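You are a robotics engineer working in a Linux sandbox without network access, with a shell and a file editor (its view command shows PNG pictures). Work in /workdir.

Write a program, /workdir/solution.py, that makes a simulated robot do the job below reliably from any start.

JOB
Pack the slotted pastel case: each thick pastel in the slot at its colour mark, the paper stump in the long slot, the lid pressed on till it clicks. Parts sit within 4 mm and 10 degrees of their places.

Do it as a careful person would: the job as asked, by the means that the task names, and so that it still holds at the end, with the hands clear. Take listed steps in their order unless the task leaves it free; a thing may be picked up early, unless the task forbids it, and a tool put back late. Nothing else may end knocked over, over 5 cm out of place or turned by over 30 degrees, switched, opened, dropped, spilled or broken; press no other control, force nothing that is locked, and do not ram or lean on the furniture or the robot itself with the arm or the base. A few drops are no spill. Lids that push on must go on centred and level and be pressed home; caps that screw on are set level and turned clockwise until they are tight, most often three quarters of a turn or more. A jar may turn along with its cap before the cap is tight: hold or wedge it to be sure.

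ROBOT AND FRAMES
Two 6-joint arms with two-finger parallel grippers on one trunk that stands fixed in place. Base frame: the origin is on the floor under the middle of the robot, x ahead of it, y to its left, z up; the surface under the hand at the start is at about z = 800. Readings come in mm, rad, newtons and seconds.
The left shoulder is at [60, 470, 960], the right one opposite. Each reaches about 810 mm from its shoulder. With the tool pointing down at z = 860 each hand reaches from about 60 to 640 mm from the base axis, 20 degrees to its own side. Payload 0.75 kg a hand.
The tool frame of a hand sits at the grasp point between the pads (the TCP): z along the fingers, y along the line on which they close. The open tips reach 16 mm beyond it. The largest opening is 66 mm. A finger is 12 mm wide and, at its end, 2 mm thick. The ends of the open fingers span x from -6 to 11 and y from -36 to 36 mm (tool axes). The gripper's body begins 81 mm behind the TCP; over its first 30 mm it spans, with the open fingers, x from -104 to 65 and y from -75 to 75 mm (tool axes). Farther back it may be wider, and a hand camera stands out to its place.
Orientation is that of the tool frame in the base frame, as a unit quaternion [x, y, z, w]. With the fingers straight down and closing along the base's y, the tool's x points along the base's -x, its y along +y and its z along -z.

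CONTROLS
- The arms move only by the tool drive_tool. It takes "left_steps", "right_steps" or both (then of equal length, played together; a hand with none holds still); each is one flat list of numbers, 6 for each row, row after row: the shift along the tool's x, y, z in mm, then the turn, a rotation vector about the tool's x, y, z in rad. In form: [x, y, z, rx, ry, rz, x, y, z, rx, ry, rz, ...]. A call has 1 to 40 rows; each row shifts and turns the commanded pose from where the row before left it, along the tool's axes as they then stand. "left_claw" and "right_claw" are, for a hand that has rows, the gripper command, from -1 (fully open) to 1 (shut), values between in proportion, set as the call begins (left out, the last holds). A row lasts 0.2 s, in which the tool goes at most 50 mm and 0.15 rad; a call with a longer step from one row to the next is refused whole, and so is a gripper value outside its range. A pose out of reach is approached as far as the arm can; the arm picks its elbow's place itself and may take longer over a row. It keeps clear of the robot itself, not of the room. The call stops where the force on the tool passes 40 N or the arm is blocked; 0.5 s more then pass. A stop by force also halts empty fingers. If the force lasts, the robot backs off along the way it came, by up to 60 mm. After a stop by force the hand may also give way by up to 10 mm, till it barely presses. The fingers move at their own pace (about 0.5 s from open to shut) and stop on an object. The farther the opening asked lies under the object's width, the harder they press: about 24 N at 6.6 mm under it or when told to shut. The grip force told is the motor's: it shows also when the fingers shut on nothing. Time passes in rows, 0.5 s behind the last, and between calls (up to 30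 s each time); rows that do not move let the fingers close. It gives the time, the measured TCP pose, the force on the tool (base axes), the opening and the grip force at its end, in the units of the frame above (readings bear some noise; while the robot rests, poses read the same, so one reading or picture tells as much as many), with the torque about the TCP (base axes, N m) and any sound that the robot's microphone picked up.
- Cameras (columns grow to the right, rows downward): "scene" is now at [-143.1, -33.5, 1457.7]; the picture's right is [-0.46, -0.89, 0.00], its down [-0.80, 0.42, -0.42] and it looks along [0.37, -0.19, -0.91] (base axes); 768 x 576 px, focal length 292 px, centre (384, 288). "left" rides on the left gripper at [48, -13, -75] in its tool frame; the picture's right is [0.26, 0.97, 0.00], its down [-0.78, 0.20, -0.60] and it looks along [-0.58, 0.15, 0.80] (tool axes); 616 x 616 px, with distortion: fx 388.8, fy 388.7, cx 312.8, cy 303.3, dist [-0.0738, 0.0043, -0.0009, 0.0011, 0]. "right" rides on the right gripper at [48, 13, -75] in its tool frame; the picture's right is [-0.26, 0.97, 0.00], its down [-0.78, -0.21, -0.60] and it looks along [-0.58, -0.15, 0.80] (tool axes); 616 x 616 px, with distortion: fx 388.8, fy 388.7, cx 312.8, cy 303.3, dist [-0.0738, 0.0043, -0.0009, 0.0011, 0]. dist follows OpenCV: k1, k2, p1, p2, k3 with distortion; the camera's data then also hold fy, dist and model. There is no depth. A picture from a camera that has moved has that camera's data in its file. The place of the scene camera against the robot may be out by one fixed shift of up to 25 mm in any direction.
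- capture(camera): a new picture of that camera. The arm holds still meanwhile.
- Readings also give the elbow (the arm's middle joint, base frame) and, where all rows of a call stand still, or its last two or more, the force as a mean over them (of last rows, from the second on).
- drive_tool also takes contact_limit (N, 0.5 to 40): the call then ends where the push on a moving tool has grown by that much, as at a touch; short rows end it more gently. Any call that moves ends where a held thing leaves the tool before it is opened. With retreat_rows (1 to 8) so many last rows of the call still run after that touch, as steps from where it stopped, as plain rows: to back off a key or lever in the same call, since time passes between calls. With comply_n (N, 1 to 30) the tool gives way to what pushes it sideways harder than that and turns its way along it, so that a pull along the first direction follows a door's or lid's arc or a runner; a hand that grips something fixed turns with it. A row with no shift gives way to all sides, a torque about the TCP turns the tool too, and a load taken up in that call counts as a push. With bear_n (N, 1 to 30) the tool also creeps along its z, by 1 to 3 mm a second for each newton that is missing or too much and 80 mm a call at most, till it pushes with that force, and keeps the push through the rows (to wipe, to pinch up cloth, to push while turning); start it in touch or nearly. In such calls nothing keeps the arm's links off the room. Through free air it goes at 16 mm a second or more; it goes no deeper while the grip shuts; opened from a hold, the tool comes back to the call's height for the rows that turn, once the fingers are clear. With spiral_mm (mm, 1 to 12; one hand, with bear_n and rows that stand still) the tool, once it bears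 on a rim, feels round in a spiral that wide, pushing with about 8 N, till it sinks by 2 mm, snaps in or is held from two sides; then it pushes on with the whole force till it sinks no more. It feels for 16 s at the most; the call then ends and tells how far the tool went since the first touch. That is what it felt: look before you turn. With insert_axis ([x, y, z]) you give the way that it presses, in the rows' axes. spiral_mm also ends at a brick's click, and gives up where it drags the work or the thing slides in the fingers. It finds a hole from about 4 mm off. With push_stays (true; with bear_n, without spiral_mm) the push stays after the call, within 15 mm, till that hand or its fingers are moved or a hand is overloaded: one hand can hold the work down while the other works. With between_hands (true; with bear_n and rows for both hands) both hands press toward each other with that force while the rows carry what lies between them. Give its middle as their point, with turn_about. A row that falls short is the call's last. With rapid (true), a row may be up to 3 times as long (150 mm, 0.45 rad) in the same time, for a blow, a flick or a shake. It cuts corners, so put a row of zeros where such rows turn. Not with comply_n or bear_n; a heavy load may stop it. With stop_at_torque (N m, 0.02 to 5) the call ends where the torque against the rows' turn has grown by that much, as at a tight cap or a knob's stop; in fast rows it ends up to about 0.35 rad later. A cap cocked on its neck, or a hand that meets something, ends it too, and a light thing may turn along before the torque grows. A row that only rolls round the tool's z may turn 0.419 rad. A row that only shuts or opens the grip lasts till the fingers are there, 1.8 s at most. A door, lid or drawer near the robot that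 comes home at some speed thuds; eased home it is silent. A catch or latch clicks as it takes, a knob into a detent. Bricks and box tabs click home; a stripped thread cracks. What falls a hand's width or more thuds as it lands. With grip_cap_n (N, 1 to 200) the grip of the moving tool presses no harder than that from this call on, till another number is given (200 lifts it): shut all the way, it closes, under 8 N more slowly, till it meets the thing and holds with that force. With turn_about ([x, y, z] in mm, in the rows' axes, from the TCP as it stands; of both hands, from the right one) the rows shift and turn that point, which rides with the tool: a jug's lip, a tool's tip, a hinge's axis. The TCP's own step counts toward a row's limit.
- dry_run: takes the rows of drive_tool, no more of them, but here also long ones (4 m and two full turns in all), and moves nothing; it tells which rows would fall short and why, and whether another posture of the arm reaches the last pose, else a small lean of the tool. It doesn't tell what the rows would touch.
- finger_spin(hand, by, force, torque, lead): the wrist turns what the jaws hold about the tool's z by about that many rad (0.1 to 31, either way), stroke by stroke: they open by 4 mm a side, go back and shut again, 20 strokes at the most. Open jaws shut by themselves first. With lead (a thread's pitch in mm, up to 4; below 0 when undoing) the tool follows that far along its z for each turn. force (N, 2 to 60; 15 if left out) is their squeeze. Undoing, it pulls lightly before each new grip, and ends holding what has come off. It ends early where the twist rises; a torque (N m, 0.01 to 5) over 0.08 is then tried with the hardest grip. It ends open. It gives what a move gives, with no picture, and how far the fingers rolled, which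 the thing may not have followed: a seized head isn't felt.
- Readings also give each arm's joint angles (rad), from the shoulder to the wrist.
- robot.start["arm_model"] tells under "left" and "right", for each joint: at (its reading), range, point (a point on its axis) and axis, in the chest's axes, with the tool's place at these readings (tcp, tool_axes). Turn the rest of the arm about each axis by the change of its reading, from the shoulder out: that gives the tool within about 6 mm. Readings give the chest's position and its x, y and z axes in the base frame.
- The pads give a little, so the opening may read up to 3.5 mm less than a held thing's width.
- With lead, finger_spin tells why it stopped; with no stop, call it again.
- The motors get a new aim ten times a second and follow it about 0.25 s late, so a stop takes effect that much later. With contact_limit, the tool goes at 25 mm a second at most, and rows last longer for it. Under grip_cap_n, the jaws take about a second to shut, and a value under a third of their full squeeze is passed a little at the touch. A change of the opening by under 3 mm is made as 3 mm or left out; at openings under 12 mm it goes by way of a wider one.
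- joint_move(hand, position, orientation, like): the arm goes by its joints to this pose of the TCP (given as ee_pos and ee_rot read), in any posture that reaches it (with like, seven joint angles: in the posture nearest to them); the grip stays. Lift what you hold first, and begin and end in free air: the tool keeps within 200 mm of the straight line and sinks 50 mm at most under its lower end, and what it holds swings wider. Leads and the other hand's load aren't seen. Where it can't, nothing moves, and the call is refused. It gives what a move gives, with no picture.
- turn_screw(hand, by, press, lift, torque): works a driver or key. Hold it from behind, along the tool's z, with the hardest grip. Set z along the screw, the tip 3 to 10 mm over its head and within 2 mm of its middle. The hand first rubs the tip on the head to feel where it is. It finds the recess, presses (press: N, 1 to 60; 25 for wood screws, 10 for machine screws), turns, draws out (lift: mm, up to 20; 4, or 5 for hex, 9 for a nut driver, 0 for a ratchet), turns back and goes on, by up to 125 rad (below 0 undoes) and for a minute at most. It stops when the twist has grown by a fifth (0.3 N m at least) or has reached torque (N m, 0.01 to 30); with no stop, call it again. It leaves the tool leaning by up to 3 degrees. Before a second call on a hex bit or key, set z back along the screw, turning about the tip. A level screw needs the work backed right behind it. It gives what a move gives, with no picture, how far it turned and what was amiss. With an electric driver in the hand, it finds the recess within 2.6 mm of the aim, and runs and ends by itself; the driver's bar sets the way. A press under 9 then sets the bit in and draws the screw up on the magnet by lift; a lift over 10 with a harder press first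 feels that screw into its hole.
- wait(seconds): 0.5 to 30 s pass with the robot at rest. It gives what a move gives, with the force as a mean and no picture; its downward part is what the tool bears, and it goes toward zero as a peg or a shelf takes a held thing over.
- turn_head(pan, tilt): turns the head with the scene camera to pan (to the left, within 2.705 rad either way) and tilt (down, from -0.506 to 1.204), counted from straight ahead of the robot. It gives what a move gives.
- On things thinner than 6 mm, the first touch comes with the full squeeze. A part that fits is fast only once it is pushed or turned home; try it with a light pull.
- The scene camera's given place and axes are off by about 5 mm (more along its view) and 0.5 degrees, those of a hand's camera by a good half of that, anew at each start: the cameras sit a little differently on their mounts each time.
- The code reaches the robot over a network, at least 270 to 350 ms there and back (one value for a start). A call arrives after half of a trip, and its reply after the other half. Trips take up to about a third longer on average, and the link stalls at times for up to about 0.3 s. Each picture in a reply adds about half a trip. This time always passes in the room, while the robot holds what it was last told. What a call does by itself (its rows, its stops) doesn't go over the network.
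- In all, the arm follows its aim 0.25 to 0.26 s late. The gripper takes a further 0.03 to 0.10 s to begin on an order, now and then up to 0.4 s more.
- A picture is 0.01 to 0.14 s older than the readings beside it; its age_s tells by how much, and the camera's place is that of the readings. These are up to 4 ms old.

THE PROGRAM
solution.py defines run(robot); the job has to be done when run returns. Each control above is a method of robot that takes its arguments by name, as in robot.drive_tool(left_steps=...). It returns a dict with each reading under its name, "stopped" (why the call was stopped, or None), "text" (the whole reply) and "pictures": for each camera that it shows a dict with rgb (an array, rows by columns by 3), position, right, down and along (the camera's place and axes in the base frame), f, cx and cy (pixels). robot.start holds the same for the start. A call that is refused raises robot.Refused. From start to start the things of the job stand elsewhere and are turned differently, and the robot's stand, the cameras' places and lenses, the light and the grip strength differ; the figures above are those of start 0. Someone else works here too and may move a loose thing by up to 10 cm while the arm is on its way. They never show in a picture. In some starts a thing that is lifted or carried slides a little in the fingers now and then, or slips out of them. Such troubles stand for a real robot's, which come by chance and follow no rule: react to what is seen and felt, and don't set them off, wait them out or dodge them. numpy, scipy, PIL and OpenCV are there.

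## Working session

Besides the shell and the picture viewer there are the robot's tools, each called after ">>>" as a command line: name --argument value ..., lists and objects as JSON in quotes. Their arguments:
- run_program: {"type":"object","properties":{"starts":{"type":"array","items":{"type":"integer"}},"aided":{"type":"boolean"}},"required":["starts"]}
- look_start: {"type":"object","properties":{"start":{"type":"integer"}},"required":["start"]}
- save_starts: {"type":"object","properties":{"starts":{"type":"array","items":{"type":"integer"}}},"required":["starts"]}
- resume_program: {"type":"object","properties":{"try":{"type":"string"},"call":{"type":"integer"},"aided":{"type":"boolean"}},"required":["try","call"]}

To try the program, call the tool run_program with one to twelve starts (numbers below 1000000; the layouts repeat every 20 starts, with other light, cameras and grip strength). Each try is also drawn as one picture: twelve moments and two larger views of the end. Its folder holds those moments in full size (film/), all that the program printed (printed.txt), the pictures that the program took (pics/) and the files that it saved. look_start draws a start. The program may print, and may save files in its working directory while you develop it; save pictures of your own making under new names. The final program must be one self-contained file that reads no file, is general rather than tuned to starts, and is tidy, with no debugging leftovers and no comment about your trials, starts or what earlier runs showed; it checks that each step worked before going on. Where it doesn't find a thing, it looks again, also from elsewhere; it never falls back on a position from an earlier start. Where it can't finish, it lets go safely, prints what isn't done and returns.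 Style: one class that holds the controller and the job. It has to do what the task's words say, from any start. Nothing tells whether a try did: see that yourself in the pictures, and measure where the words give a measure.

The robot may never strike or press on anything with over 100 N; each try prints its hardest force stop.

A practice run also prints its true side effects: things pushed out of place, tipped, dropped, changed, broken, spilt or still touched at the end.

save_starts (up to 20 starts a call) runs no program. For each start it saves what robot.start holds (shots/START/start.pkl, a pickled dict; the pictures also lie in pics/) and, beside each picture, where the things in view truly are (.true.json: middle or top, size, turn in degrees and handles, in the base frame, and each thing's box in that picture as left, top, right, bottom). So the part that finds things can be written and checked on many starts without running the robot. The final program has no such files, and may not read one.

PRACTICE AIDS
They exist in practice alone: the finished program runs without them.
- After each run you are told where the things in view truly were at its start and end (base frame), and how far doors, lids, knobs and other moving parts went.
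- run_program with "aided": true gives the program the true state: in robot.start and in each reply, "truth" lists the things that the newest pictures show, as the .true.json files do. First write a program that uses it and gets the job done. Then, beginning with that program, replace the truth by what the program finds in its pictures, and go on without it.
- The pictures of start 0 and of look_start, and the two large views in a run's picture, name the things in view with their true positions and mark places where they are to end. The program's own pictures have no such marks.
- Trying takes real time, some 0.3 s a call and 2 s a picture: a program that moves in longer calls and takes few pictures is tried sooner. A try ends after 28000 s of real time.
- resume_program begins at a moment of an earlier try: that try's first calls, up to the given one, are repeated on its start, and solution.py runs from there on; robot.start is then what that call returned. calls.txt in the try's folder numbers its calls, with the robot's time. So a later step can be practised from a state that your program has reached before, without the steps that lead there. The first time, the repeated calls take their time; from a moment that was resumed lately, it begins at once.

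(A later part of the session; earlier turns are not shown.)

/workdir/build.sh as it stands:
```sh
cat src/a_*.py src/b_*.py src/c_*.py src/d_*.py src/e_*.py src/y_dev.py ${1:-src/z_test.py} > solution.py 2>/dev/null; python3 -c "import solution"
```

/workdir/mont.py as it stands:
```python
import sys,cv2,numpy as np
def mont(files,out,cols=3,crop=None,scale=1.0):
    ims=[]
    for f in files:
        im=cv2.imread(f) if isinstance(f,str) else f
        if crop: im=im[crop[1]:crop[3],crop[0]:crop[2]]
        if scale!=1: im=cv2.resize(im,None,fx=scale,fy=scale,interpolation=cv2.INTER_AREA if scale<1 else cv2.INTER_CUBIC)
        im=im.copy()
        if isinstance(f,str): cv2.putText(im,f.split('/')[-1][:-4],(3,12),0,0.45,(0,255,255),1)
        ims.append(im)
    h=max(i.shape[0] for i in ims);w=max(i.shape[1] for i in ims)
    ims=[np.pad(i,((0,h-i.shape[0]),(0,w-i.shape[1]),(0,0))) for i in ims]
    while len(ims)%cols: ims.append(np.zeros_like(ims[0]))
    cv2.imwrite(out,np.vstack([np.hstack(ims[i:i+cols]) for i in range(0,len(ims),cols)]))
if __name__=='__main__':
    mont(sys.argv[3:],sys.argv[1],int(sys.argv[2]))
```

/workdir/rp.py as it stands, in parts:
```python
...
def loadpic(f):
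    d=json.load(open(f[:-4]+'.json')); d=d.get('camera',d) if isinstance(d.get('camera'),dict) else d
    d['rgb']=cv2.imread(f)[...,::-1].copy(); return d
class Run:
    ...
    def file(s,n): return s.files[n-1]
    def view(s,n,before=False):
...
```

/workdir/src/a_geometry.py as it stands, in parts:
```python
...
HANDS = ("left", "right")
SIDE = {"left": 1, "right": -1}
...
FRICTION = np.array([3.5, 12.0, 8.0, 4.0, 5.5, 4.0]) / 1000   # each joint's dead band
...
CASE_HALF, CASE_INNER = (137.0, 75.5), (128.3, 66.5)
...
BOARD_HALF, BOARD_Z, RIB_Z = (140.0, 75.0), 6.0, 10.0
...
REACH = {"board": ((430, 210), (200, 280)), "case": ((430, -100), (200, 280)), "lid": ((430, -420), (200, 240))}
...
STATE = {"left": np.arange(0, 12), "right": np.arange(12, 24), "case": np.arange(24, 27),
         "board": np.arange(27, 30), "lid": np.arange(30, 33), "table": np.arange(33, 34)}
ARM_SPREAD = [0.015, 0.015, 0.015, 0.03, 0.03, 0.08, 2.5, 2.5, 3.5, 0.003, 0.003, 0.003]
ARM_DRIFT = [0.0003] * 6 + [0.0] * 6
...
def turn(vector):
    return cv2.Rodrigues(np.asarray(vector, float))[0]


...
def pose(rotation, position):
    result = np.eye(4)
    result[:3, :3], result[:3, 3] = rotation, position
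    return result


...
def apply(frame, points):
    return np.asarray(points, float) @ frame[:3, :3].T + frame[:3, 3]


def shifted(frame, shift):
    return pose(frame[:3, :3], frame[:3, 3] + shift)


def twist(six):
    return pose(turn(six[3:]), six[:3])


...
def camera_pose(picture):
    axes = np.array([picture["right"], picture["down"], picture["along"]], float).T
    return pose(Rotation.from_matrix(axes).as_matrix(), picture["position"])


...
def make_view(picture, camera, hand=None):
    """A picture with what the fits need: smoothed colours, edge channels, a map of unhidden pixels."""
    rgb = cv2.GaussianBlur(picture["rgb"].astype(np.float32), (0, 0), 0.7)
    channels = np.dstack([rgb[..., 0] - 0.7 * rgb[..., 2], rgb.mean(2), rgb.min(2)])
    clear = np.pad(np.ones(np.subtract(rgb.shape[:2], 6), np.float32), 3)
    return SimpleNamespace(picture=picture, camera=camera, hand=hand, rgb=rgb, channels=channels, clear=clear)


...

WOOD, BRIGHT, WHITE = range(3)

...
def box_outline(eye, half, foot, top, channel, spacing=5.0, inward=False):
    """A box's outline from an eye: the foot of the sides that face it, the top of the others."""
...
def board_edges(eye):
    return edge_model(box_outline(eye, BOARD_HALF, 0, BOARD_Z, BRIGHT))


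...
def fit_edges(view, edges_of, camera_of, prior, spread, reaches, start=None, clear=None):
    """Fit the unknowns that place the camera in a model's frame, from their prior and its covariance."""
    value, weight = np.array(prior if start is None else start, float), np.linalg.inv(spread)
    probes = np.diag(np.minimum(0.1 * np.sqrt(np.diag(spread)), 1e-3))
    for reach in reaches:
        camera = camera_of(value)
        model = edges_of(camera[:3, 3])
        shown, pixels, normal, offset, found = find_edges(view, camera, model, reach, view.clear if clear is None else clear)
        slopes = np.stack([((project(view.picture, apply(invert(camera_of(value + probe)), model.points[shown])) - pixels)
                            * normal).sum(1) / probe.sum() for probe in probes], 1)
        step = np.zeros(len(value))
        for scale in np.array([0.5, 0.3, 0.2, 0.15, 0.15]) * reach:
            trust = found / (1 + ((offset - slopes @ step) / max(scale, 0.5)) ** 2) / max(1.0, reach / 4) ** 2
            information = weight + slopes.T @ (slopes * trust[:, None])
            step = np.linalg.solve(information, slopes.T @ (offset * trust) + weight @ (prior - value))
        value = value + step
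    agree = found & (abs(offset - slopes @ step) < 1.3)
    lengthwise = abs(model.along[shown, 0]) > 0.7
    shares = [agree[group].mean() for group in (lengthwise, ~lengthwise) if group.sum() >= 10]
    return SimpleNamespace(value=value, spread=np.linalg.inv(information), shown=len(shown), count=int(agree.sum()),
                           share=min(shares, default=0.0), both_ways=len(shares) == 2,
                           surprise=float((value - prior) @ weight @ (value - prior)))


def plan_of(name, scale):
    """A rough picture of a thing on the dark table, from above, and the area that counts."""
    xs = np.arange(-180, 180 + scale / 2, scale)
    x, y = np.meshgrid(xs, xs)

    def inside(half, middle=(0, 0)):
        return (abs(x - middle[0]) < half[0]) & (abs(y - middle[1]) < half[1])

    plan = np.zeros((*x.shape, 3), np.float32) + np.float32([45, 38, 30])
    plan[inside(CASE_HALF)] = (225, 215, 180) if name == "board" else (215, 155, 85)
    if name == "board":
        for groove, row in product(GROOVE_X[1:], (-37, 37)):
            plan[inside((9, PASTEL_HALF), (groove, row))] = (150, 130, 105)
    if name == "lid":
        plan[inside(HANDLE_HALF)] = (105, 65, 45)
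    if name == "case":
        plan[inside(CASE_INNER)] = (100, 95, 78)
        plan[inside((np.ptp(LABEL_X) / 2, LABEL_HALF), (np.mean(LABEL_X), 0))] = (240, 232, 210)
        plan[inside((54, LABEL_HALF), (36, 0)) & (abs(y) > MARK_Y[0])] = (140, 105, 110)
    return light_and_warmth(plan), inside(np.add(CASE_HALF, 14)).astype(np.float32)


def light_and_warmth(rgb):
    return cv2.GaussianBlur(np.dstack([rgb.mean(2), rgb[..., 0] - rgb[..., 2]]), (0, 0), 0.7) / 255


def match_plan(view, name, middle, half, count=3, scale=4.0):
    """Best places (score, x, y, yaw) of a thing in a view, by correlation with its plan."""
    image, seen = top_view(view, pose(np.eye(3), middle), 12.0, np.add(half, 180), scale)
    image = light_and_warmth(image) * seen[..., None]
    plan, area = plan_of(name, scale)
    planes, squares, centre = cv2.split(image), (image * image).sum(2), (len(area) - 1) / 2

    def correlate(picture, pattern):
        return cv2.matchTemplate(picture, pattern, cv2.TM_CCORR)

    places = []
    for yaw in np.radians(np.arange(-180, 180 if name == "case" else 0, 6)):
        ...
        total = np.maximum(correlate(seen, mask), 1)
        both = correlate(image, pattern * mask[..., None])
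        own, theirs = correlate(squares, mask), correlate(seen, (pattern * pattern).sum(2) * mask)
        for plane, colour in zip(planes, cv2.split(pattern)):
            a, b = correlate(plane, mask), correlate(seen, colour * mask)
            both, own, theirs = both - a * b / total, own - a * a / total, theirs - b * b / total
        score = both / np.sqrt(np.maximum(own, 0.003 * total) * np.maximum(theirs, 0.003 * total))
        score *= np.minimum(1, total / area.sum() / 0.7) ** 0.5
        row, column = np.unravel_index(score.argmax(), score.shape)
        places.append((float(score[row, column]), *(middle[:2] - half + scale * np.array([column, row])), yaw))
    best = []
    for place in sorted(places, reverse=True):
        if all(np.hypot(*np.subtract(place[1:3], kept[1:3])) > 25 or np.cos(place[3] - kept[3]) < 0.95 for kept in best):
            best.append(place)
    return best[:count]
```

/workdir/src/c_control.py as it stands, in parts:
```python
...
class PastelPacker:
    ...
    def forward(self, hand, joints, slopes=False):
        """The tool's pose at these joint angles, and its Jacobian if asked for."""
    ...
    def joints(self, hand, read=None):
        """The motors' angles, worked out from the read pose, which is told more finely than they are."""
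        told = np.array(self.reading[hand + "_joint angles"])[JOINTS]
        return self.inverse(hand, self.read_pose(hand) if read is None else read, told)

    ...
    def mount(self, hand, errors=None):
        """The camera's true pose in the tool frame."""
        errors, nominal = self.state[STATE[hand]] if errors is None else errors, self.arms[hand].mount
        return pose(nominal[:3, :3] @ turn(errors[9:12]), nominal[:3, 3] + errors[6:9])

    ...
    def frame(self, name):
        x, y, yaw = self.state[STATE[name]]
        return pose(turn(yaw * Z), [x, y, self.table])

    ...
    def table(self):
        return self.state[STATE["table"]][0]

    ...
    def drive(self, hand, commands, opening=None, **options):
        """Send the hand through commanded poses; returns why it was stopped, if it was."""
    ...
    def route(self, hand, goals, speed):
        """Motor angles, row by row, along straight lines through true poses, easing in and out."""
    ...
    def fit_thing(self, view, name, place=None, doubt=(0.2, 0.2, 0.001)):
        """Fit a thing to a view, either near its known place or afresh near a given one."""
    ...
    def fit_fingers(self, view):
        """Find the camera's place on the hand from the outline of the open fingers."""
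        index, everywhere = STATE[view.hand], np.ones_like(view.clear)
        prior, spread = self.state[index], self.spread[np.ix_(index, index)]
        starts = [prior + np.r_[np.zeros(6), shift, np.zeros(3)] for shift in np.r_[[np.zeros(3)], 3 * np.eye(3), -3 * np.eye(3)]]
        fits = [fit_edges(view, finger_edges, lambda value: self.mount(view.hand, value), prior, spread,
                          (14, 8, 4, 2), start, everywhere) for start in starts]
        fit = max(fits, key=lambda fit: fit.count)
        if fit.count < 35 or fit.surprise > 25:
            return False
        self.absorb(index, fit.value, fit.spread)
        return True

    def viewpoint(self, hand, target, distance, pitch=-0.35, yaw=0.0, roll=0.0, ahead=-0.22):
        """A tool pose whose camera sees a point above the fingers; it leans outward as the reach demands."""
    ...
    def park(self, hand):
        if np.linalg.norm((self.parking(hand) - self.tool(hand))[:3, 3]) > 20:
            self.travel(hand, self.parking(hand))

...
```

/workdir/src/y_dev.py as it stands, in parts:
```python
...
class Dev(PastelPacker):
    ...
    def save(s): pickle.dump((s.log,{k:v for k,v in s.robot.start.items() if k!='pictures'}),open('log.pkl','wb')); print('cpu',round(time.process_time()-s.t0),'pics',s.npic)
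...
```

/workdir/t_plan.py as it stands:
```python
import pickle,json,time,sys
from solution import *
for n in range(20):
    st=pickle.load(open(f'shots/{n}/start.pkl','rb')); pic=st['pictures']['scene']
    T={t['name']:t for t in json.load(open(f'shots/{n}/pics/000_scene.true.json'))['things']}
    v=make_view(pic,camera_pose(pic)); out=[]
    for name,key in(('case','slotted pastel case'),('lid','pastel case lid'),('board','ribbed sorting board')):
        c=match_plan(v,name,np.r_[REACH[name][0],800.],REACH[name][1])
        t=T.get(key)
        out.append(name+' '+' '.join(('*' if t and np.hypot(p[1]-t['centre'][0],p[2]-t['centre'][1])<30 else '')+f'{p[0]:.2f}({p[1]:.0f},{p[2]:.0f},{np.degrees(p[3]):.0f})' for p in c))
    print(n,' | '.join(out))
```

```bash
cd /workdir && python3 - <<'E'
s=open('src/a_geometry.py').read()
s=s.replace('''    return light_and_warmth(plan), inside(np.add(CASE_HALF, 14)).astype(np.float32)


def light_and_warmth(rgb):
    return cv2.GaussianBlur(np.dstack([rgb.mean(2), rgb[..., 0] - rgb[..., 2]]), (0, 0), 0.7) / 255
''','''    return light_and_warmth(plan, name), inside(np.add(CASE_HALF, 14)).astype(np.float32)


def light_and_warmth(rgb, name):
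    """Two channels that change little between lamp light and shadow."""
    light = rgb.mean(2) + 25
    warmth = (rgb[..., 0] - rgb[..., 2]) / light * (0.2 if name == "board" else 0.8)
    return cv2.GaussianBlur(np.dstack([np.log(light / 120), warmth]), (0, 0), 0.7) / 2
''')
s=s.replace("image = light_and_warmth(image) *","image = light_and_warmth(image, name) *")
s=s.replace("channels = np.dstack([rgb[..., 0] - 0.7 * rgb[..., 2], rgb.mean(2), rgb.min(2)])","channels = np.dstack([rgb[..., 0] - 0.7 * rgb[..., 2], rgb.mean(2), rgb.min(2), 50 * np.log(rgb.mean(2) + 15)])")
s=s.replace("WOOD, BRIGHT, WHITE = range(3)","WOOD, BRIGHT, WHITE, DIM = range(4)")
s=s.replace("box_outline(eye, BOARD_HALF, 0, BOARD_Z, BRIGHT)","box_outline(eye, BOARD_HALF, 0, BOARD_Z, DIM)")
s=s.replace("ARM_SPREAD = [0.015, 0.015, 0.015, 0.03, 0.03, 0.08, 2.5, 2.5, 3.5,","ARM_SPREAD = [0.015, 0.02, 0.015, 0.03, 0.03, 0.08, 3.0, 3.0, 5.0,")
s=s.replace('''    lengthwise = abs(model.along[shown, 0]) > 0.7
    shares = [agree[group].mean() for group in (lengthwise, ~lengthwise) if group.sum() >= 10]
    return SimpleNamespace(value=value, spread=np.linalg.inv(information), shown=len(shown), count=int(agree.sum()),
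                           share=min(shares, default=0.0), both_ways=len(shares) == 2,
''','''    groups = [model.darker[shown] @ way > 0.7 for way in (X, -X, Y, -Y)]
    sides = np.array([group.sum() >= 7 for group in groups])
    return SimpleNamespace(value=value, spread=np.linalg.inv(information), shown=len(shown), count=int(agree.sum()),
                           share=min((agree[group].mean() for group, seen in zip(groups, sides) if seen), default=0.0),
                           both_ways=sides[:2].any() and sides[2:].any(), all_sides=sides.all(),
''')
open('src/a_geometry.py','w').write(s)
s=open('src/c_control.py').read()
s=s.replace('''        errors, nominal = self.state[STATE[hand]] if errors is None else errors, self.arms[hand].mount
        return pose(nominal[:3, :3] @ turn(errors[9:12]), nominal[:3, 3] + errors[6:9])''','''        return self.arms[hand].mount @ twist((self.state[STATE[hand]] if errors is None else errors)[6:12])''')
s=s.replace('''for shift in np.r_[[np.zeros(3)], 3 * np.eye(3), -3 * np.eye(3)]]''','''for shift in product((-4, 0, 4), (-4, 0, 4), (-8, 0, 8))]''')
open('src/c_control.py','w').write(s)
E
./build.sh; python3 t_plan.py | sed 's/([^)]*)//g'; cat > t1.py <<'E'
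from rp import *
for name,ns in(('004_start0',(9,)),('004_start8',(9,10,11,13,14,15))):
  r=Run(name); p=r.p
  for n in ns:
    if n not in r.e:
        pic=loadpic(r.file(n)); v=make_view(pic,camera_pose(pic)); print(name,n,np.array(match_plan(v,'board',np.r_[REACH['board'][0],800.],REACH['board'][1]))*[100,1,1,57.3]); continue
    v=r.view(n)
    c=match_plan(v,'board',p.frame('board')[:3,3],(120,120)); print(n,np.array(c)[0]*[100,1,1,57.3],p.table)
    for pl in c[:1]:
        f=p.fit_thing(v,'board',pl[1:],(8,8,.08)); print('   ',f.count,f.shown,round(f.share,2),round(f.surprise),f.value[12:16],f.all_sides)
import time
for name,ns in(('004_start0',(5,12,13)),('004_start8',(5,12)),('004_start16',(5,6,7,8))):
  for n in ns:
    r=Run(name); p=r.p; s0,c0=p.state.copy(),p.spread.copy(); v=r.view(n); p.state,p.spread=s0,c0; t=time.time()
    index=STATE[v.hand]; prior,spread=p.state[index],p.spread[np.ix_(index,index)]
    fs=[fit_edges(v,finger_edges,lambda x:p.mount(v.hand,x),prior,spread,(14,8,4,2),prior+np.r_[np.zeros(6),s,np.zeros(3)],np.ones_like(v.clear)) for s in product((-4,0,4),(-4,0,4),(-8,0,8))]
    f=max(fs,key=lambda f:f.count); print(name,n,v.hand,f.count,f.shown,round(f.surprise),f.value[6:9],f.value[9:]*1e3,sum(g.count>=f.count-2 for g in fs),round(time.time()-t,2))
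E
python3 t1.py
```

```text
0 case *0.74 *0.66 0.61 | lid *0.75 *0.45 0.42 | board *0.80 0.56 0.47
1 case *0.74 *0.69 0.52 | lid *0.81 0.71 0.41 | board *0.80 0.52 *0.42
2 case *0.79 *0.70 0.55 | lid *0.80 0.57 *0.46 | board *0.81 *0.52 0.40
3 case 0.68 0.68 0.58 | lid *0.64 0.42 0.41 | board 0.88 0.46 0.45
4 case *0.77 0.67 *0.61 | lid *0.73 *0.40 0.38 | board *0.87 0.51 *0.43
5 case *0.80 *0.71 0.63 | lid 0.73 *0.71 0.48 | board *0.81 0.44 0.44
6 case *0.79 *0.71 0.38 | lid *0.75 0.62 0.45 | board 0.80 0.54 0.52
7 case *0.74 *0.65 0.44 | lid *0.83 0.40 0.39 | board *0.83 0.52 0.47
8 case *0.79 *0.72 0.45 | lid *0.62 0.49 0.45 | board 0.81 0.71 0.51
9 case *0.58 *0.52 0.46 | lid *0.70 0.57 0.50 | board *0.81 *0.48 *0.41
10 case *0.78 *0.71 *0.41 | lid *0.75 *0.47 0.45 | board *0.73 0.44 0.44
11 case *0.68 *0.64 0.64 | lid *0.76 0.45 0.42 | board *0.86 *0.44 *0.40
12 case *0.81 *0.71 *0.39 | lid *0.79 0.39 0.37 | board *0.81 0.49 0.45
13 case *0.74 *0.67 0.51 | lid *0.80 0.56 0.42 | board *0.82 0.45 *0.38
14 case *0.71 *0.68 0.56 | lid *0.74 0.52 0.46 | board *0.73 0.55 0.44
15 case *0.76 *0.68 0.43 | lid *0.79 0.49 *0.48 | board *0.86 0.58 0.44
16 case *0.51 0.48 0.45 | lid *0.54 0.54 0.52 | board *0.79 *0.45 *0.43
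17 case *0.81 *0.70 *0.40 | lid *0.75 0.61 0.43 | board *0.85 0.63 0.44
18 case *0.69 0.64 0.63 | lid *0.79 *0.40 0.40 | board *0.82 0.42 0.42
19 case *0.74 *0.65 0.54 | lid *0.81 *0.46 *0.43 | board *0.84 *0.45 *0.42
004_start0 9 [[  78.9  350.   102.   -96. ]
 [  63.8  582.   222.   -84. ]
 [  45.9  586.   226.  -114. ]]
004_start8 9 [[  79.2  338.   238.   -84. ]
 [  69.4  322.   -70.   -90. ]
 [  49.5  590.   342.  -114. ]]
10 [ 73.2 346.  238.  -78. ] 793.679804971012
    127 127 1.0 3 [347.  232.   -1.4 793.9] True
11 [ 77.7 342.  234.  -78. ] 793.679804971012
    132 132 1.0 2 [343.5 233.9  -1.4 793.9] True
13 [ 72.1 338.8 263.6 -84. ] 793.7490642289437
    87 117 0.0 0 [341.6 264.1  -1.5 793.7] True
14 [ 84.6 346.3 234.6 -84. ] 794.0248111336589
    126 127 0.98 4 [346.2 233.3  -1.4 794. ] False
15 [ 76.8 347.9 226.  -84. ] 794.092835642191
    99 99 1.0 5 [347.2 232.1  -1.4 793.8] True
004_start0 5 right 55 70 2 [0.5 1.6 1.3] [-1.4  0.2  3.3] 22 0.12
004_start0 12 left 46 70 1 [ 0.9 -0.4  4.2] [-0.5 -0.  -1. ] 14 0.12
004_start0 13 left 47 70 1 [ 0.9 -0.4  4.3] [-0.6 -0.  -0.3] 21 0.12
004_start8 5 right 51 70 0 [ 0.2 -0.2 -0.3] [-0.2  0.2  1.3] 15 0.12
004_start8 12 left 50 70 2 [-2.3 -2.9  1.5] [-0.6 -0.8 -0.5] 11 0.12
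004_start16 5 right 60 70 5 [-3.   0.2  8.6] [-1.7  0.4  1.6] 13 0.12
004_start16 6 right 63 70 5 [-3.   0.2  8.5] [-1.8  0.5  1.3] 25 0.12
004_start16 7 right 59 70 5 [-3.1  0.3  8.7] [-1.2  0.9  1.2] 13 0.12
004_start16 8 right 56 70 5 [-3.1  0.3  8.7] [-0.7  0.5  2. ] 14 0.13
```

```bash
cd /workdir && python3 - <<'E'
s=open('src/a_geometry.py').read()
s=s.replace('''    return light_and_warmth(plan, name), inside(np.add(CASE_HALF, 14)).astype(np.float32)
''','''    return plan_channels(plan, name), inside(np.add(CASE_HALF, 14)).astype(np.float32)
''')
a=s.index('def light_and_warmth'); b=s.index('def match_plan')
s=s[:a]+'''def plan_channels(rgb, name):
    """What plans are matched by: light and warmth, for the pale board mostly its contrast with the table."""
    light, warmth = rgb.mean(2) / 255, (rgb[..., 0] - rgb[..., 2]) / 255
    if name == "board":
        light, warmth = 0.5 * np.log(2 * light + 0.2), 0.1 * warmth / (light + 0.1)
    return cv2.GaussianBlur(np.dstack([light, warmth]), (0, 0), 0.7)


'''+s[b:]
s=s.replace("image = light_and_warmth(image, name) *","image = plan_channels(image, name) *")
s=s.replace('''        row, column = np.unravel_index(score.argmax(), score.shape)
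        places.append((float(score[row, column]), *(middle[:2] - half + scale * np.array([column, row])), yaw))
''','''        for _ in range(2):
            _, peak, _, spot = cv2.minMaxLoc(score)
            places.append((peak, *(middle[:2] - half + scale * np.array(spot)), yaw))
            cv2.circle(score, spot, round(28 / scale), -1, -1)
''')
open('src/a_geometry.py','w').write(s)
E
cat > src/z_fric.py <<'E'
def run(robot):
    p=Dev(robot); rg=np.random.default_rng(1); D=[]
    for h in HANDS: p.park(h)
    for h in HANDS:
        sd=SIDE[h]
        for k in range(14):
            t=np.array([rg.uniform(300,560),sd*rg.uniform(-30,300),rg.uniform(890,930)])
            g=p.viewpoint(h,t,90,rg.uniform(-.1,.1),ahead=0)
            for goal,speed in((g,28),(shifted(g,-25*Z),10),(shifted(g,-25*Z+rg.normal(size=3)*2),10)):
                q0=p.joints(h); rows=p.route(h,[goal],speed); way=np.zeros(6); C=[]
                for a,b in zip(rows,rows[1:]):
                    way=np.clip(way+(b-a)/.0012,-1,1); C.append(b+way*FRICTION)
                rec=dict(h=h,q0=q0,rows=rows,C=np.array(C),way=way,after=[],t0=p.reading['clock'],tool=goal)
                p.drive(h,[p.forward(h,c) for c in C]); rec['after'].append((p.reading['clock'],C[-1],p.joints(h)))
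                for w in(0.5,2):
                    p.reading.update(robot.wait(seconds=w)); rec['after'].append((p.reading['clock'],C[-1],p.joints(h)))
                p.drive(h,[p.forward(h,rows[-1])]); rec['after'].append((p.reading['clock'],rows[-1],p.joints(h)))
                p.reading.update(robot.wait(seconds=2)); rec['after'].append((p.reading['clock'],rows[-1],p.joints(h)))
                D.append(rec)
        p.park(h)
    pickle.dump(D,open('fric.pkl','wb')); p.save()
E
./build.sh src/z_fric.py
```

```text
(no output)
```

>>> run_program --starts '[0,16]' --aided true

```text
start 0: the program ran to its end; ended at 820 s after 424 calls; force stops 0; side effects: none; picture: runs/005_start0/film.png
truly, at the start (base frame, mm): slotted pastel case middle [388.0, -211.0, 810.0], turned -90.0 degrees; thick cream pastel middle [321.0, 39.0, 814.0], turned -6.0 degrees; thick yellow pastel middle [412.0, 186.0, 814.0], turned -6.0 degrees; thick pink pastel middle [395.0, 31.0, 814.0], turned -6.0 degrees; thick orange pastel middle [339.0, 194.0, 814.0], turned -6.0 degrees; thick red pastel middle [334.0, 155.0, 814.0], turned -6.0 degrees; thick brown pastel middle [326.0, 78.0, 814.0], turned -6.0 degrees; thick white pastel middle [403.0, 109.0, 814.0], turned -6.0 degrees; thick grey pastel middle [421.0, 147.0, 814.0], turned 177.0 degrees; thick teal pastel middle [330.0, 117.0, 814.0], turned -6.0 degrees; thick blue pastel middle [317.0, 0.0, 814.0], turned -6.0 degrees; thick purple pastel middle [399.0, 70.0, 814.0], turned -6.0 degrees; thick black pastel middle [390.0, -8.0, 814.0], turned -6.0 degrees; thick paper stump middle [380.0, 231.0, 814.0], turned -6.0 degrees; pastel case lid middle [355.0, -507.0, 821.0], turned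 -87.0 degrees; ribbed sorting board middle [367.0, 113.0, 805.0], turned -96.0 degrees
truly, at the end (base frame, mm): slotted pastel case middle [388.0, -211.0, 810.0], turned -90.0 degrees; thick cream pastel middle [321.0, 39.0, 814.0], turned -6.0 degrees; thick yellow pastel middle [412.0, 186.0, 814.0], turned -6.0 degrees; thick pink pastel middle [395.0, 31.0, 814.0], turned -6.0 degrees; thick orange pastel middle [339.0, 194.0, 814.0], turned -6.0 degrees; thick red pastel middle [334.0, 155.0, 814.0], turned -6.0 degrees; thick brown pastel middle [326.0, 78.0, 814.0], turned -6.0 degrees; thick white pastel middle [403.0, 109.0, 814.0], turned -6.0 degrees; thick grey pastel middle [421.0, 147.0, 814.0], turned 177.0 degrees; thick teal pastel middle [330.0, 117.0, 814.0], turned -6.0 degrees; thick blue pastel middle [317.0, 0.0, 814.0], turned -6.0 degrees; thick purple pastel middle [399.0, 70.0, 814.0], turned -6.0 degrees; thick black pastel middle [390.0, -8.0, 814.0], turned -6.0 degrees; thick paper stump middle [380.0, 231.0, 814.0], turned -6.0 degrees; pastel case lid middle [355.0, -507.0, 821.0], turned -87.0 degrees; ribbed sorting board middle [367.0, 113.0, 805.0], turned -96.0 degrees
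cpu 1 pics 0

start 16: the program ran to its end; ended at 843 s after 424 calls; force stops 0; side effects: none; picture: runs/005_start16/film.png
truly, at the start (base frame, mm): slotted pastel case middle [534.0, -44.0, 810.0], turned -83.0 degrees; thick cream pastel middle [470.0, 204.0, 814.0], turned 2.0 degrees; thick yellow pastel middle [600.0, 314.0, 808.0], turned 90.0 degrees; thick pink pastel middle [544.0, 207.0, 814.0], turned 2.0 degrees; thick orange pastel middle [466.0, 360.0, 814.0], turned 2.0 degrees; thick red pastel middle [467.0, 321.0, 814.0], turned 2.0 degrees; thick brown pastel middle [469.0, 243.0, 814.0], turned 2.0 degrees; thick white pastel middle [541.0, 285.0, 814.0], turned 2.0 degrees; thick grey pastel middle [541.0, 324.0, 814.0], turned 2.0 degrees; thick teal pastel middle [468.0, 282.0, 814.0], turned 2.0 degrees; thick blue pastel middle [471.0, 165.0, 814.0], turned 2.0 degrees; thick purple pastel middle [543.0, 245.0, 814.0], turned 2.0 degrees; thick black pastel middle [545.0, 168.0, 814.0], turned 2.0 degrees; thick paper stump middle [501.0, 402.0, 814.0], turned 2.0 degrees; pastel case lid middle [547.0, -356.0, 821.0], turned -92.0 degrees; ribbed sorting board middle [505.0, 283.0, 805.0], turned -88.0 degrees
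truly, at the end (base frame, mm): slotted pastel case middle [534.0, -44.0, 810.0], turned -83.0 degrees; thick cream pastel middle [470.0, 204.0, 814.0], turned 2.0 degrees; thick yellow pastel middle [600.0, 314.0, 808.0], turned 90.0 degrees; thick pink pastel middle [544.0, 207.0, 814.0], turned 2.0 degrees; thick orange pastel middle [466.0, 360.0, 814.0], turned 2.0 degrees; thick red pastel middle [467.0, 321.0, 814.0], turned 2.0 degrees; thick brown pastel middle [469.0, 243.0, 814.0], turned 2.0 degrees; thick white pastel middle [541.0, 285.0, 814.0], turned 2.0 degrees; thick grey pastel middle [541.0, 324.0, 814.0], turned 2.0 degrees; thick teal pastel middle [468.0, 282.0, 814.0], turned 2.0 degrees; thick blue pastel middle [471.0, 165.0, 814.0], turned 2.0 degrees; thick purple pastel middle [543.0, 245.0, 814.0], turned 2.0 degrees; thick black pastel middle [545.0, 168.0, 814.0], turned 2.0 degrees; thick paper stump middle [501.0, 402.0, 814.0], turned 2.0 degrees; pastel case lid middle [547.0, -356.0, 821.0], turned -92.0 degrees; ribbed sorting board middle [505.0, 283.0, 805.0], turned -88.0 degrees
cpu 1 pics 0
```

```bash
cd /workdir && cat > t1.py <<'E'
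import pickle,numpy as np
np.set_printoptions(suppress=True,linewidth=220,precision=1)
for name in('005_start0','005_start16'):
    D=pickle.load(open(f'runs/{name}/fric.pkl','rb'))
    for h in('left','right'):
        R=[d for d in D if d['h']==h]
        print(name,h)
        for j in range(6):
            s=''
            for w in(-1,1):
                for kind in((0,1),(2,)):
                    X=np.array([[(a[1][j]-a[2][j])*1e3 for a in d['after']] for i,d in enumerate(R) if d['way'][j]*w>.99 and i%3 in kind]).reshape(-1,5)
                    if len(X): s+=f' w{w:+d}{"S" if kind==(2,) else "L"} n{len(X):2d} {X.mean(0)[[0,2,3,4]]} sd{X[:,0].std():.1f} |'
            print('  j',j,s)
E
python3 t1.py
```

```text
005_start0 left
  j 0  w-1L n11 [-0.4 -0.3  2.3  2.1] sd3.5 | w-1S n 3 [-0.5  0.3  3.3  2.7] sd2.7 | w+1L n13 [ 2.3  2.1 -0.5 -0.2] sd2.7 | w+1S n 7 [4.3 3.9 0.5 0.5] sd1.2 |
  j 1  w-1L n 8 [-17.1 -15.   -2.2  -2. ] sd5.5 | w-1S n 6 [-17.2 -15.   -2.7  -2.7] sd4.8 | w+1L n18 [ 9.9  8.3 -3.8 -3.4] sd3.1 | w+1S n 5 [10.8  8.8 -3.4 -3.1] sd2.4 |
  j 2  w-1L n 9 [-10.2  -6.7   1.7   0.4] sd5.2 | w-1S n 9 [-9.3 -6.4  1.3  1.2] sd4.5 | w+1L n19 [ 6.8  4.5 -3.8 -2.9] sd3.5 | w+1S n 5 [ 9.8  6.3 -3.7 -2.4] sd3.9 |
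  j 3  w-1L n17 [-8.3 -8.  -4.9 -5. ] sd4.2 | w-1S n11 [-7.9 -8.2 -4.6 -4.6] sd4.9 | w+1L n 7 [ 0.4 -0.2 -4.4 -4.3] sd3.6 | w+1S n 1 [-2.1 -2.1 -0.3  1.2] sd0.0 |
  j 4  w-1L n17 [-5.3 -4.2 -1.6 -0.8] sd3.9 | w-1S n 7 [-7.  -5.4  1.6 -0.1] sd5.4 | w+1L n10 [ 4.   2.5 -2.7 -1.3] sd4.7 | w+1S n 4 [ 5.3  5.1 -1.4 -1. ] sd2.5 |
  j 5  w-1L n 9 [1.5 2.1 4.3 4.3] sd5.1 | w-1S n 3 [-2.1 -2.6  2.4  2.4] sd2.1 | w+1L n17 [5.5 5.5 1.8 2.1] sd4.2 | w+1S n10 [6.3 6.8 2.6 2.6] sd4.1 |
005_start0 right
  j 0  w-1L n14 [-3.3 -3.   0.2  0.1] sd1.8 | w-1S n 7 [-2.7 -2.   1.3  0.8] sd1.1 | w+1L n12 [ 1.7  1.3 -1.9 -1.8] sd1.7 | w+1S n 4 [ 2.3  1.7 -1.8 -1.6] sd1.6 |
  j 1  w-1L n 5 [-14.8 -12.6  -0.5  -0.7] sd3.1 | w-1S n11 [-23.  -20.7  -8.5  -7.9] sd8.0 | w+1L n23 [ 6.1  4.4 -7.8 -7.6] sd4.3 | w+1S n 3 [10.1  9.3 -2.7 -2.5] sd2.9 |
  j 2  w-1L n 9 [-7.5 -3.2  5.2  4.7] sd5.0 | w-1S n 6 [-3.8 -1.6  4.2  3.3] sd6.0 | w+1L n19 [10.1  7.7  0.3  1.3] sd6.2 | w+1S n 7 [15.1 12.6  4.4  4.2] sd3.8 |
  j 3  w-1L n13 [-3.1 -1.9  1.   0.7] sd3.0 | w-1S n 3 [-4.7 -5.5 -1.7 -2.4] sd1.0 | w+1L n12 [5.7 5.2 1.9 2.2] sd4.2 | w+1S n 6 [4.7 4.2 0.2 0.6] sd3.9 |
  j 4  w-1L n17 [-9.5 -7.3 -2.4 -3.2] sd6.1 | w-1S n 8 [-10.9 -10.2  -3.5  -3.4] sd4.0 | w+1L n11 [ 0.6 -1.4 -6.5 -5.9] sd4.9 | w+1S n 2 [-1.9 -3.5 -8.  -5.8] sd0.0 |
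  j 5  w-1L n13 [-4.4 -4.  -0.8 -0.6] sd3.1 | w-1S n 9 [-4.4 -3.5  0.5 -0. ] sd3.3 | w+1L n13 [ 1.8  1.5 -2.1 -2.2] sd2.7 | w+1S n 3 [5.6 5.3 0.8 1. ] sd3.8 |
005_start16 left
  j 0  w-1L n 7 [-2.3 -1.8  1.6  1.6] sd2.7 | w-1S n 6 [-2.9 -2.2  1.3  1. ] sd1.5 | w+1L n13 [ 2.6  2.1 -1.2 -1.1] sd2.7 | w+1S n 6 [5.3 4.5 1.3 1.1] sd2.2 |
  j 1  w-1L n 9 [-27.6 -25.2 -12.9 -12.7] sd4.6 | w-1S n13 [-21.5 -20.5  -8.1  -8.1] sd5.0 | w+1L n17 [  1.   -0.2 -12.3 -12. ] sd3.9 | w+1S n 1 [ -0.8  -1.1 -13.3 -13.9] sd0.0 |
  j 2  w-1L n 9 [-4.  -0.9  7.9  7.2] sd10.3 | w-1S n 4 [-4.3 -2.4  5.8  5.2] sd1.5 | w+1L n19 [15.7 11.6  4.6  5. ] sd7.4 | w+1S n 8 [14.1 14.2  6.2  7.6] sd3.5 |
  j 3  w-1L n14 [-6.2 -5.6 -1.7 -1.8] sd3.5 | w-1S n 6 [-6.2 -6.4 -3.5 -3.4] sd1.7 | w+1L n 7 [ 3.5  2.3 -1.2 -0.8] sd2.2 | w+1S n 3 [2.5 2.6 0.1 0.6] sd1.9 |
  j 4  w-1L n18 [-10.1  -7.8  -3.6  -3.3] sd6.2 | w-1S n 8 [-10.4 -10.5  -5.3  -6.4] sd4.3 | w+1L n10 [-1.5 -3.1 -7.9 -7.1] sd9.1 | w+1S n 4 [-2.8 -4.4 -8.9 -7.8] sd2.7 |
  j 5  w-1L n10 [-0.6  0.3  2.1  1.7] sd4.8 | w-1S n 6 [0.6 0.6 2.  1.7] sd4.0 | w+1L n16 [ 4.1  3.4 -0.8 -0.5] sd4.3 | w+1S n 7 [4.9 4.8 2.7 2.4] sd3.5 |
005_start16 right
  j 0  w-1L n 9 [0.  0.3 3.7 3.7] sd2.0 | w-1S n 4 [0.  0.6 4.  3.2] sd2.0 | w+1L n15 [4.2 4.2 0.7 0.7] sd2.5 | w+1S n 8 [5.1 4.5 1.2 1.2] sd1.0 |
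  j 1  w-1L n 5 [-15.2 -12.9  -0.9  -0.8] sd2.9 | w-1S n11 [-21.1 -19.3  -6.9  -6.6] sd7.0 | w+1L n23 [ 6.2  4.3 -7.8 -7.6] sd6.7 | w+1S n 3 [ 7.7  6.3 -6.4 -6.1] sd2.7 |
  j 2  w-1L n 9 [-9.1 -3.6  5.2  5.1] sd7.3 | w-1S n 6 [-5.3 -3.   4.7  4.3] sd3.5 | w+1L n19 [9.4 6.6 0.1 1.1] sd9.6 | w+1S n 6 [15.2 13.   4.7  5.2] sd4.1 |
  j 3  w-1L n22 [-13.  -12.7  -9.4  -9.3] sd3.9 | w-1S n14 [-12.7 -12.2  -8.8  -9.3] sd3.6 | w+1L n 5 [-6.  -6.8 -9.5 -9.4] sd4.6 |
  j 4  w-1L n16 [-6.4 -4.3 -1.5 -2. ] sd6.7 | w-1S n 6 [-11.   -9.6  -4.5  -5. ] sd4.5 | w+1L n10 [ 4.4  2.2 -4.1 -3.5] sd3.6 | w+1S n 7 [ 1.9  0.7 -2.9 -1.9] sd2.8 |
  j 5  w-1L n 7 [4.7 4.9 8.8 8.8] sd4.8 | w-1S n 2 [4.1 4.1 7.8 7.6] sd0.1 | w+1L n20 [8.1 8.2 4.7 4.5] sd4.9 | w+1S n10 [8.  8.1 4.2 5. ] sd3.4 |
```

```bash
cd /workdir && cat > t1.py <<'E'
from rp import *
np.set_printoptions(suppress=True,linewidth=220,precision=1)
for name in('005_start0','005_start16'):
    D=pickle.load(open(f'runs/{name}/fric.pkl','rb')); p=Run(name).p
    for h in('left','right'):
        R=[d for d in D if d['h']==h]
        for model in('band','band+bias','band+rigid','band+rigid+grav','band+rigid+grav+bias','band+rigid+grav+bandg'):
            A=[];b=[];Js=[];M=[]
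            for i,d in enumerate(R):
                _,c,q=d['after'][1]; T,J=p.forward(h,q,True); Ji=np.linalg.inv(J)
                G=np.eye(6); r=T[:3,3]-[350,0,1000]; G[:3,3:]=-np.cross(np.eye(3),r).T*-1
                cols=[np.diag(d['way'])*1e-3]
                if 'bias' in model: cols.append(np.eye(6)*1e-3)
                if 'rigid' in model: cols.append(Ji@G*[1,1,1,1e-3,1e-3,1e-3])
                wr=apply(T,p.arms[h].wrist); Jw=J[2]+np.cross(J[3:].T,wr-T[:3,3])[:,2]; Jw[3:]=0
                if 'grav' in model: cols.append(np.diag(Jw/500)[:,1:3]*1e-3)
                if 'bandg' in model: cols.append(np.diag(abs(Jw)/500*d['way'])[:,1:3]*1e-3)
                A.append(np.hstack(cols)); b.append(c-q); Js.append(J); M.append(abs(d['way'])>.99)
            A=np.array(A);b=np.array(b);M=np.array(M);Js=np.array(Js)
            x=np.linalg.lstsq(A[M],b[M],rcond=1e-4)[0]; res=(b-A@x)*M
            cart=np.einsum('nij,nj->ni',Js,res)[:,:3]
            print(name,h,model.ljust(22),np.sqrt((res**2).sum(0)/M.sum(0))*1e3,cart.std(0),x)
E
python3 t1.py
```

```text
005_start0 left band                   [3.  5.3 5.  5.2 4.7 5.3] [1.  1.5 2.1] [ 1.9 11.9  6.8  6.3  4.5  3.7]
005_start0 left band+bias              [2.8 4.2 4.9 3.9 4.7 4.2] [0.9 1.3 1.8] [ 1.7 12.7  7.   4.   4.3  2.4  1.3 -3.4 -1.1 -4.1 -0.6  3.4]
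005_start0 left band+rigid             [2.8 4.2 5.  4.1 4.7 4.5] [0.9 1.3 1.9] [ 1.7 12.5  6.6  3.5  4.7  2.8 -0.5  0.1  0.1  3.3 -3.3 -0.9]
005_start0 left band+rigid+grav        [2.7 3.  4.3 1.9 4.  4. ] [0.9 1.2 1.5] [ 1.8 12.7  6.9  2.3  4.1  2.4 -0.8  0.4 -9.8 16.3 12.5 -0.3 16.3 16.1]
005_start0 left band+rigid+grav+bias   [2.7 3.  4.  1.8 3.8 3.8] [0.9 1.1 1.5] [  1.8  13.    6.6   2.8   3.8   2.3   0.7  15.2   4.1   1.9 -11.4   1.3  -0.6   0.8  -5.7  16.8  11.   -0.7  26.5  11.6]
005_start0 left band+rigid+grav+bandg  [2.7 2.9 4.3 1.9 4.  4. ] [0.9 1.2 1.5] [ 1.8  7.3 -6.9  2.3  4.1  2.4 -0.8  0.4 -9.9 16.3 12.5 -0.3 16.4 16.   5.7 24.4]
005_start0 right band                   [1.8 9.  6.7 3.7 7.1 3.4] [0.9 1.  2.9] [ 2.2 10.9  8.   3.8  5.8  3.1]
005_start0 right band+bias              [1.7 6.  5.9 3.5 5.3 3.3] [0.9 0.8 2.4] [ 2.2 12.5  7.2  3.8  4.2  2.9 -0.6 -6.9  3.2  1.  -5.  -0.9]
005_start0 right band+rigid             [1.8 5.6 5.8 4.2 5.2 3.7] [0.9 0.9 2.4] [ 2.1 12.5  6.9  4.2  4.6  2.7 -0.4 -0.6  2.2  4.4 -3.2 -0.4]
005_start0 right band+rigid+grav        [1.6 3.7 5.5 2.3 4.9 3.1] [0.8 0.9 1.9] [  2.3  13.1   7.4   1.9   4.3   3.2  -0.2  -0.6 -11.  -12.7  16.4  -0.9  24.6  11.3]
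005_start0 right band+rigid+grav+bias   [1.7 3.4 4.3 2.4 4.6 3.1] [0.7 0.9 1.8] [   2.5   13.2    7.     2.4    3.6    3.5   -1.5   42.8  -60.9   -3.1  -30.8   -1.7   -0.1    0.7    1.2   -8.4   15.2   -1.7   56.9 -137.1]
005_start0 right band+rigid+grav+bandg  [1.6 3.3 5.2 2.4 5.  3.1] [0.9 0.9 1.9] [  2.3   2.2 -23.2   1.8   4.3   3.2  -0.1  -0.4 -11.4 -12.9  16.6  -0.9  26.3   9.3  11.9  55.3]
005_start16 left band                   [ 2.6 12.5  9.3  3.2  8.6  4.5] [1.4 1.1 3.5] [ 2.7 13.  10.   4.8  4.8  2.3]
005_start16 left band+bias              [2.6 4.8 7.7 2.7 6.3 4. ] [1.2 0.9 2.4] [  2.6  11.8   8.    4.2   3.    1.9   0.4 -11.6   5.6  -1.7  -6.2   2.1]
005_start16 left band+rigid             [2.7 4.7 7.5 4.2 6.2 4.4] [1.2 1.  2.4] [ 2.4 11.8  8.1  5.2  3.1  1.7 -0.7  0.5  3.8 -5.4 -9.2  1.1]
005_start16 left band+rigid+grav        [2.5 4.8 7.4 2.2 6.2 3.7] [1.2 1.  2.2] [ 2.6 11.7  8.3  3.5  3.   1.8 -0.  -0.  -5.4  5.4  4.4  1.4 18.7  1. ]
005_start16 left band+rigid+grav+bias   [2.4 4.6 7.4 2.1 6.2 3.6] [1.2 1.  2.2] [  2.7  11.7   8.3   3.    3.    1.9  -0.9 -16.5  -6.2   1.6   0.1  -1.3  -0.1  -0.4  -8.4   9.6   7.3   1.1   7.3 -10.2]
005_start16 left band+rigid+grav+bandg  [2.5 4.7 7.4 2.2 6.2 3.7] [1.2 1.  2.2] [  2.6  15.9  22.2   3.5   3.    1.8  -0.1   0.   -5.5   5.6   4.6   1.4  18.6   1.8  -4.4 -24.7]
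005_start16 right band                   [3.  9.  8.2 7.3 6.  7.1] [1.4 1.4 2.4] [ 2.6 10.3  7.8 10.4  4.8  4.9]
005_start16 right band+bias              [2.  6.4 7.9 3.9 5.5 4.5] [1.1 1.1 1.9] [ 2.  11.9  7.1  3.2  4.5  1.4  2.3 -6.5  2.5 -9.5 -2.5  6.4]
005_start16 right band+rigid             [2.3 6.2 7.5 4.1 5.1 4.2] [1.  1.1 2. ] [ 2.  11.6  6.5  2.4  4.6  2.1 -1.1 -0.6 -0.4 -6.7 -7.1  1. ]
005_start16 right band+rigid+grav        [2.1 4.6 6.5 2.4 4.2 3.2] [1.  1.1 1.4] [  2.1  12.4   7.2   1.9   4.2   2.   -1.8  -1.2 -13.2 -24.   12.9   0.7  20.6  22.3]
005_start16 right band+rigid+grav+bias   [2.1 4.2 6.2 2.3 4.2 3.2] [0.9 1.1 1.3] [  2.1  12.6   6.7   2.5   3.6   1.9   0.7  31.3 -25.7  -0.4 -22.5   1.   -1.3  -1.2  -4.3 -21.6  11.6   0.4  43.4 -50.2]
005_start16 right band+rigid+grav+bandg  [2.1 4.4 6.2 2.4 4.2 3.2] [1.  1.2 1.4] [  2.1   2.6 -24.    1.9   4.2   2.   -1.7  -1.1 -13.3 -24.   12.9   0.7  21.8  20.9  10.8  56.6]
```

```bash
cd /workdir && cat > t1.py <<'E'
from rp import *
np.set_printoptions(suppress=True,linewidth=220,precision=1)
BAND=np.array([2.2,12.3,7.2,2.6,4.0,2.3])*1e-3
for name in('005_start0','005_start16'):
    D=pickle.load(open(f'runs/{name}/fric.pkl','rb')); p=Run(name).p
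    for h in('left','right'):
        R=[d for d in D if d['h']==h]
        for ia in (0,1):
          for g0,g1 in((.3,.3),(.5,.5),(.8,.8),(1,1)):
            bias=np.zeros(6); E=[]
            for i,d in enumerate(R):
                _,c,q=d['after'][ia]; T,J=p.forward(h,q,True)
                moved=abs(q-d['q0'])>.001; w=np.sign(q-d['q0'])*0+d['way']; m=(abs(w)>.99)&moved
                res=(c-q-bias-w*BAND)*m; E.append((J@res)[:3]); bias+=res*(g1 if i%3 else g0)
            E=np.array(E)[3:]
            print(name,h,ia,g0,*[np.sqrt((E[k::3]**2).mean(0)) for k in range(3)])
D=pickle.load(open(f'runs/005_start0/fric.pkl','rb'))
for d in D[:12]: print(d['way'],(d['after'][1][1]-d['after'][1][2]-d['way']*BAND)*1e3,(d['after'][1][2]-d['q0'])*1e3)
E
python3 t1.py
```

```text
005_start0 left 0 0.3 [1.2 1.7 2.8] [0.8 0.9 1.3] [0.9 0.9 2.1]
005_start0 left 0 0.5 [1.3 1.8 2.8] [0.9 1.  1.6] [0.8 0.8 1.9]
005_start0 left 0 0.8 [1.6 1.8 3. ] [1.1 1.2 2.1] [0.7 0.8 1.7]
005_start0 left 0 1 [1.7 1.8 3.3] [1.3 1.4 2.6] [0.7 1.  1.8]
005_start0 left 1 0.3 [1.2 1.7 2.4] [0.8 1.1 1.2] [1.  0.9 1.4]
005_start0 left 1 0.5 [1.4 1.7 2.5] [0.9 1.2 1.4] [1.  0.7 1.3]
005_start0 left 1 0.8 [1.6 1.7 2.6] [1.1 1.3 1.7] [1.  0.7 1.2]
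005_start0 left 1 1 [1.8 1.8 2.8] [1.3 1.5 2. ] [1.1 0.8 1.2]
005_start0 right 0 0.3 [0.7 1.1 1.9] [0.6 0.7 1.4] [1.1 1.1 2.9]
005_start0 right 0 0.5 [0.9 1.2 2.3] [0.7 0.7 1.4] [1.1 1.2 2.8]
005_start0 right 0 0.8 [1.1 1.3 2.8] [0.7 0.8 1.2] [1.  1.3 2.6]
005_start0 right 0 1 [1.2 1.4 3.1] [0.8 0.9 1.1] [1.  1.3 2.5]
005_start0 right 1 0.3 [0.9 1.1 2. ] [0.7 0.6 1.9] [1.  1.  3.5]
005_start0 right 1 0.5 [1.  1.2 2.6] [0.6 0.6 1.9] [0.9 1.2 3.1]
005_start0 right 1 0.8 [1.1 1.4 3.2] [0.6 0.7 1.5] [1.  1.4 2.6]
005_start0 right 1 1 [1.1 1.6 3.6] [0.7 0.9 1.3] [1.  1.4 2.5]
005_start16 left 0 0.3 [1.8 1.  3.2] [0.7 0.7 1.7] [0.9 1.1 1.3]
005_start16 left 0 0.5 [1.7 1.2 3.3] [0.9 0.6 1.6] [0.8 1.1 1.4]
005_start16 left 0 0.8 [1.9 1.4 3.8] [1.2 0.6 1.7] [0.7 0.9 1.4]
005_start16 left 0 1 [2.1 1.6 4.2] [1.5 0.8 2.1] [0.8 0.8 1.5]
005_start16 left 1 0.3 [1.5 0.9 3.3] [0.7 0.8 2.2] [1.1 1.2 1.9]
005_start16 left 1 0.5 [1.5 1.1 3.4] [0.8 0.7 2. ] [1.1 1.2 2.1]
005_start16 left 1 0.8 [1.6 1.2 3.8] [1.  0.7 1.7] [1.1 1.1 2.2]
005_start16 left 1 1 [1.7 1.3 4.1] [1.2 0.8 1.7] [1.2 1.  2.1]
005_start16 right 0 0.3 [1.1 1.4 1.7] [1.2 1.1 0.9] [1.  1.1 2.8]
005_start16 right 0 0.5 [1.1 1.5 1.9] [1.4 1.2 0.9] [0.9 1.2 2.7]
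005_start16 right 0 0.8 [1.3 1.6 2.4] [1.6 1.3 1. ] [1.  1.3 2.6]
005_start16 right 0 1 [1.6 1.6 2.8] [1.7 1.5 1.3] [1.1 1.4 2.5]
005_start16 right 1 0.3 [1.4 1.6 1.5] [1.1 1.1 1.3] [0.9 1.  2.5]
005_start16 right 1 0.5 [1.4 1.6 1.7] [1.4 1.2 1.3] [1.  1.  2.4]
005_start16 right 1 0.8 [1.5 1.7 2.2] [1.7 1.5 1.3] [1.1 1.1 2.3]
005_start16 right 1 1 [1.7 1.7 2.8] [1.8 1.7 1.5] [1.2 1.3 2.4]
[-1.  1. -1. -1. -1.  1.] [-3.4 -2.8 -3.6 -5.9  4.1 -4.3] [  -2.2  416.  -278.2  -54.  -214.8   28.2]
[-1.  1.  1. -1. -1.  1.] [-1.5 -2.1 -3.3 -8.8  5.8  5.5] [ -1.1  40.8  34.2  -2.1 -75.    0.8]
[-1.  1. -1. -1. -1.  1.] [-0.3 -5.7  4.3 -8.9  0.2  3. ] [ -3.9   8.5 -11.8  -2.4  -4.7   1.5]
[ 1.  1. -1.  1.  1.  1.] [-4.7 -3.8  3.4 -2.1  0.2  1.1] [ 286.4  142.6 -317.3    9.9  219.   266.8]
[-1.  1.  1. -1. -1.  1.] [ 1.  -2.7  5.1 -6.9 -2.5  2.6] [ -4.1  33.9  33.5  -1.1 -70.2   6.5]
[ 0.5  1.  -1.  -1.   0.2  0.2] [ 1.3 -3.9  5.3 -3.6 -6.9  0.1] [ -0.    6.4 -12.6  -1.5   7.6   0.4]
[ 1. -1. -1.  1.  1.  1.] [-4.4 -3.1 -3.2  0.6  1.2  2.3] [ 73.3  -5.6 -96.3  55.4 156.7  41.6]
[-1.   1.   1.  -0.1 -1.  -1. ] [ 2.1  2.7 -7.2 -5.2  4.6  5.8] [ -7.3  28.8  39.8   4.9 -70.1 -10.4]
[ 1.  -0.6 -1.  -0.5 -1.   1. ] [ 2.8 -1.2 -0.5 -2.7  0.6  6. ] [ 3.1  0.7 -2.8  1.3 -5.1  0.6]
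[ 1. -1.  1. -1.  1.  1.] [-0.6 -0.2 -5.5 -3.  -5.9  4.3] [  30.4 -151.5   51.2  -92.8   44.7   61.2]
[-1.  1.  1. -1. -1.  1.] [ 2.5 -1.4  1.  -2.5 -6.2  4.1] [ -5.7  31.9  34.9  -2.3 -69.6   5.9]
[ 1. -1.  1. -1. -1.  1.] [ 2.2 -3.8 -1.4 -0.4  0.2 -0.1] [ 9.  -2.3 12.2 -4.  -8.9 11.3]
```

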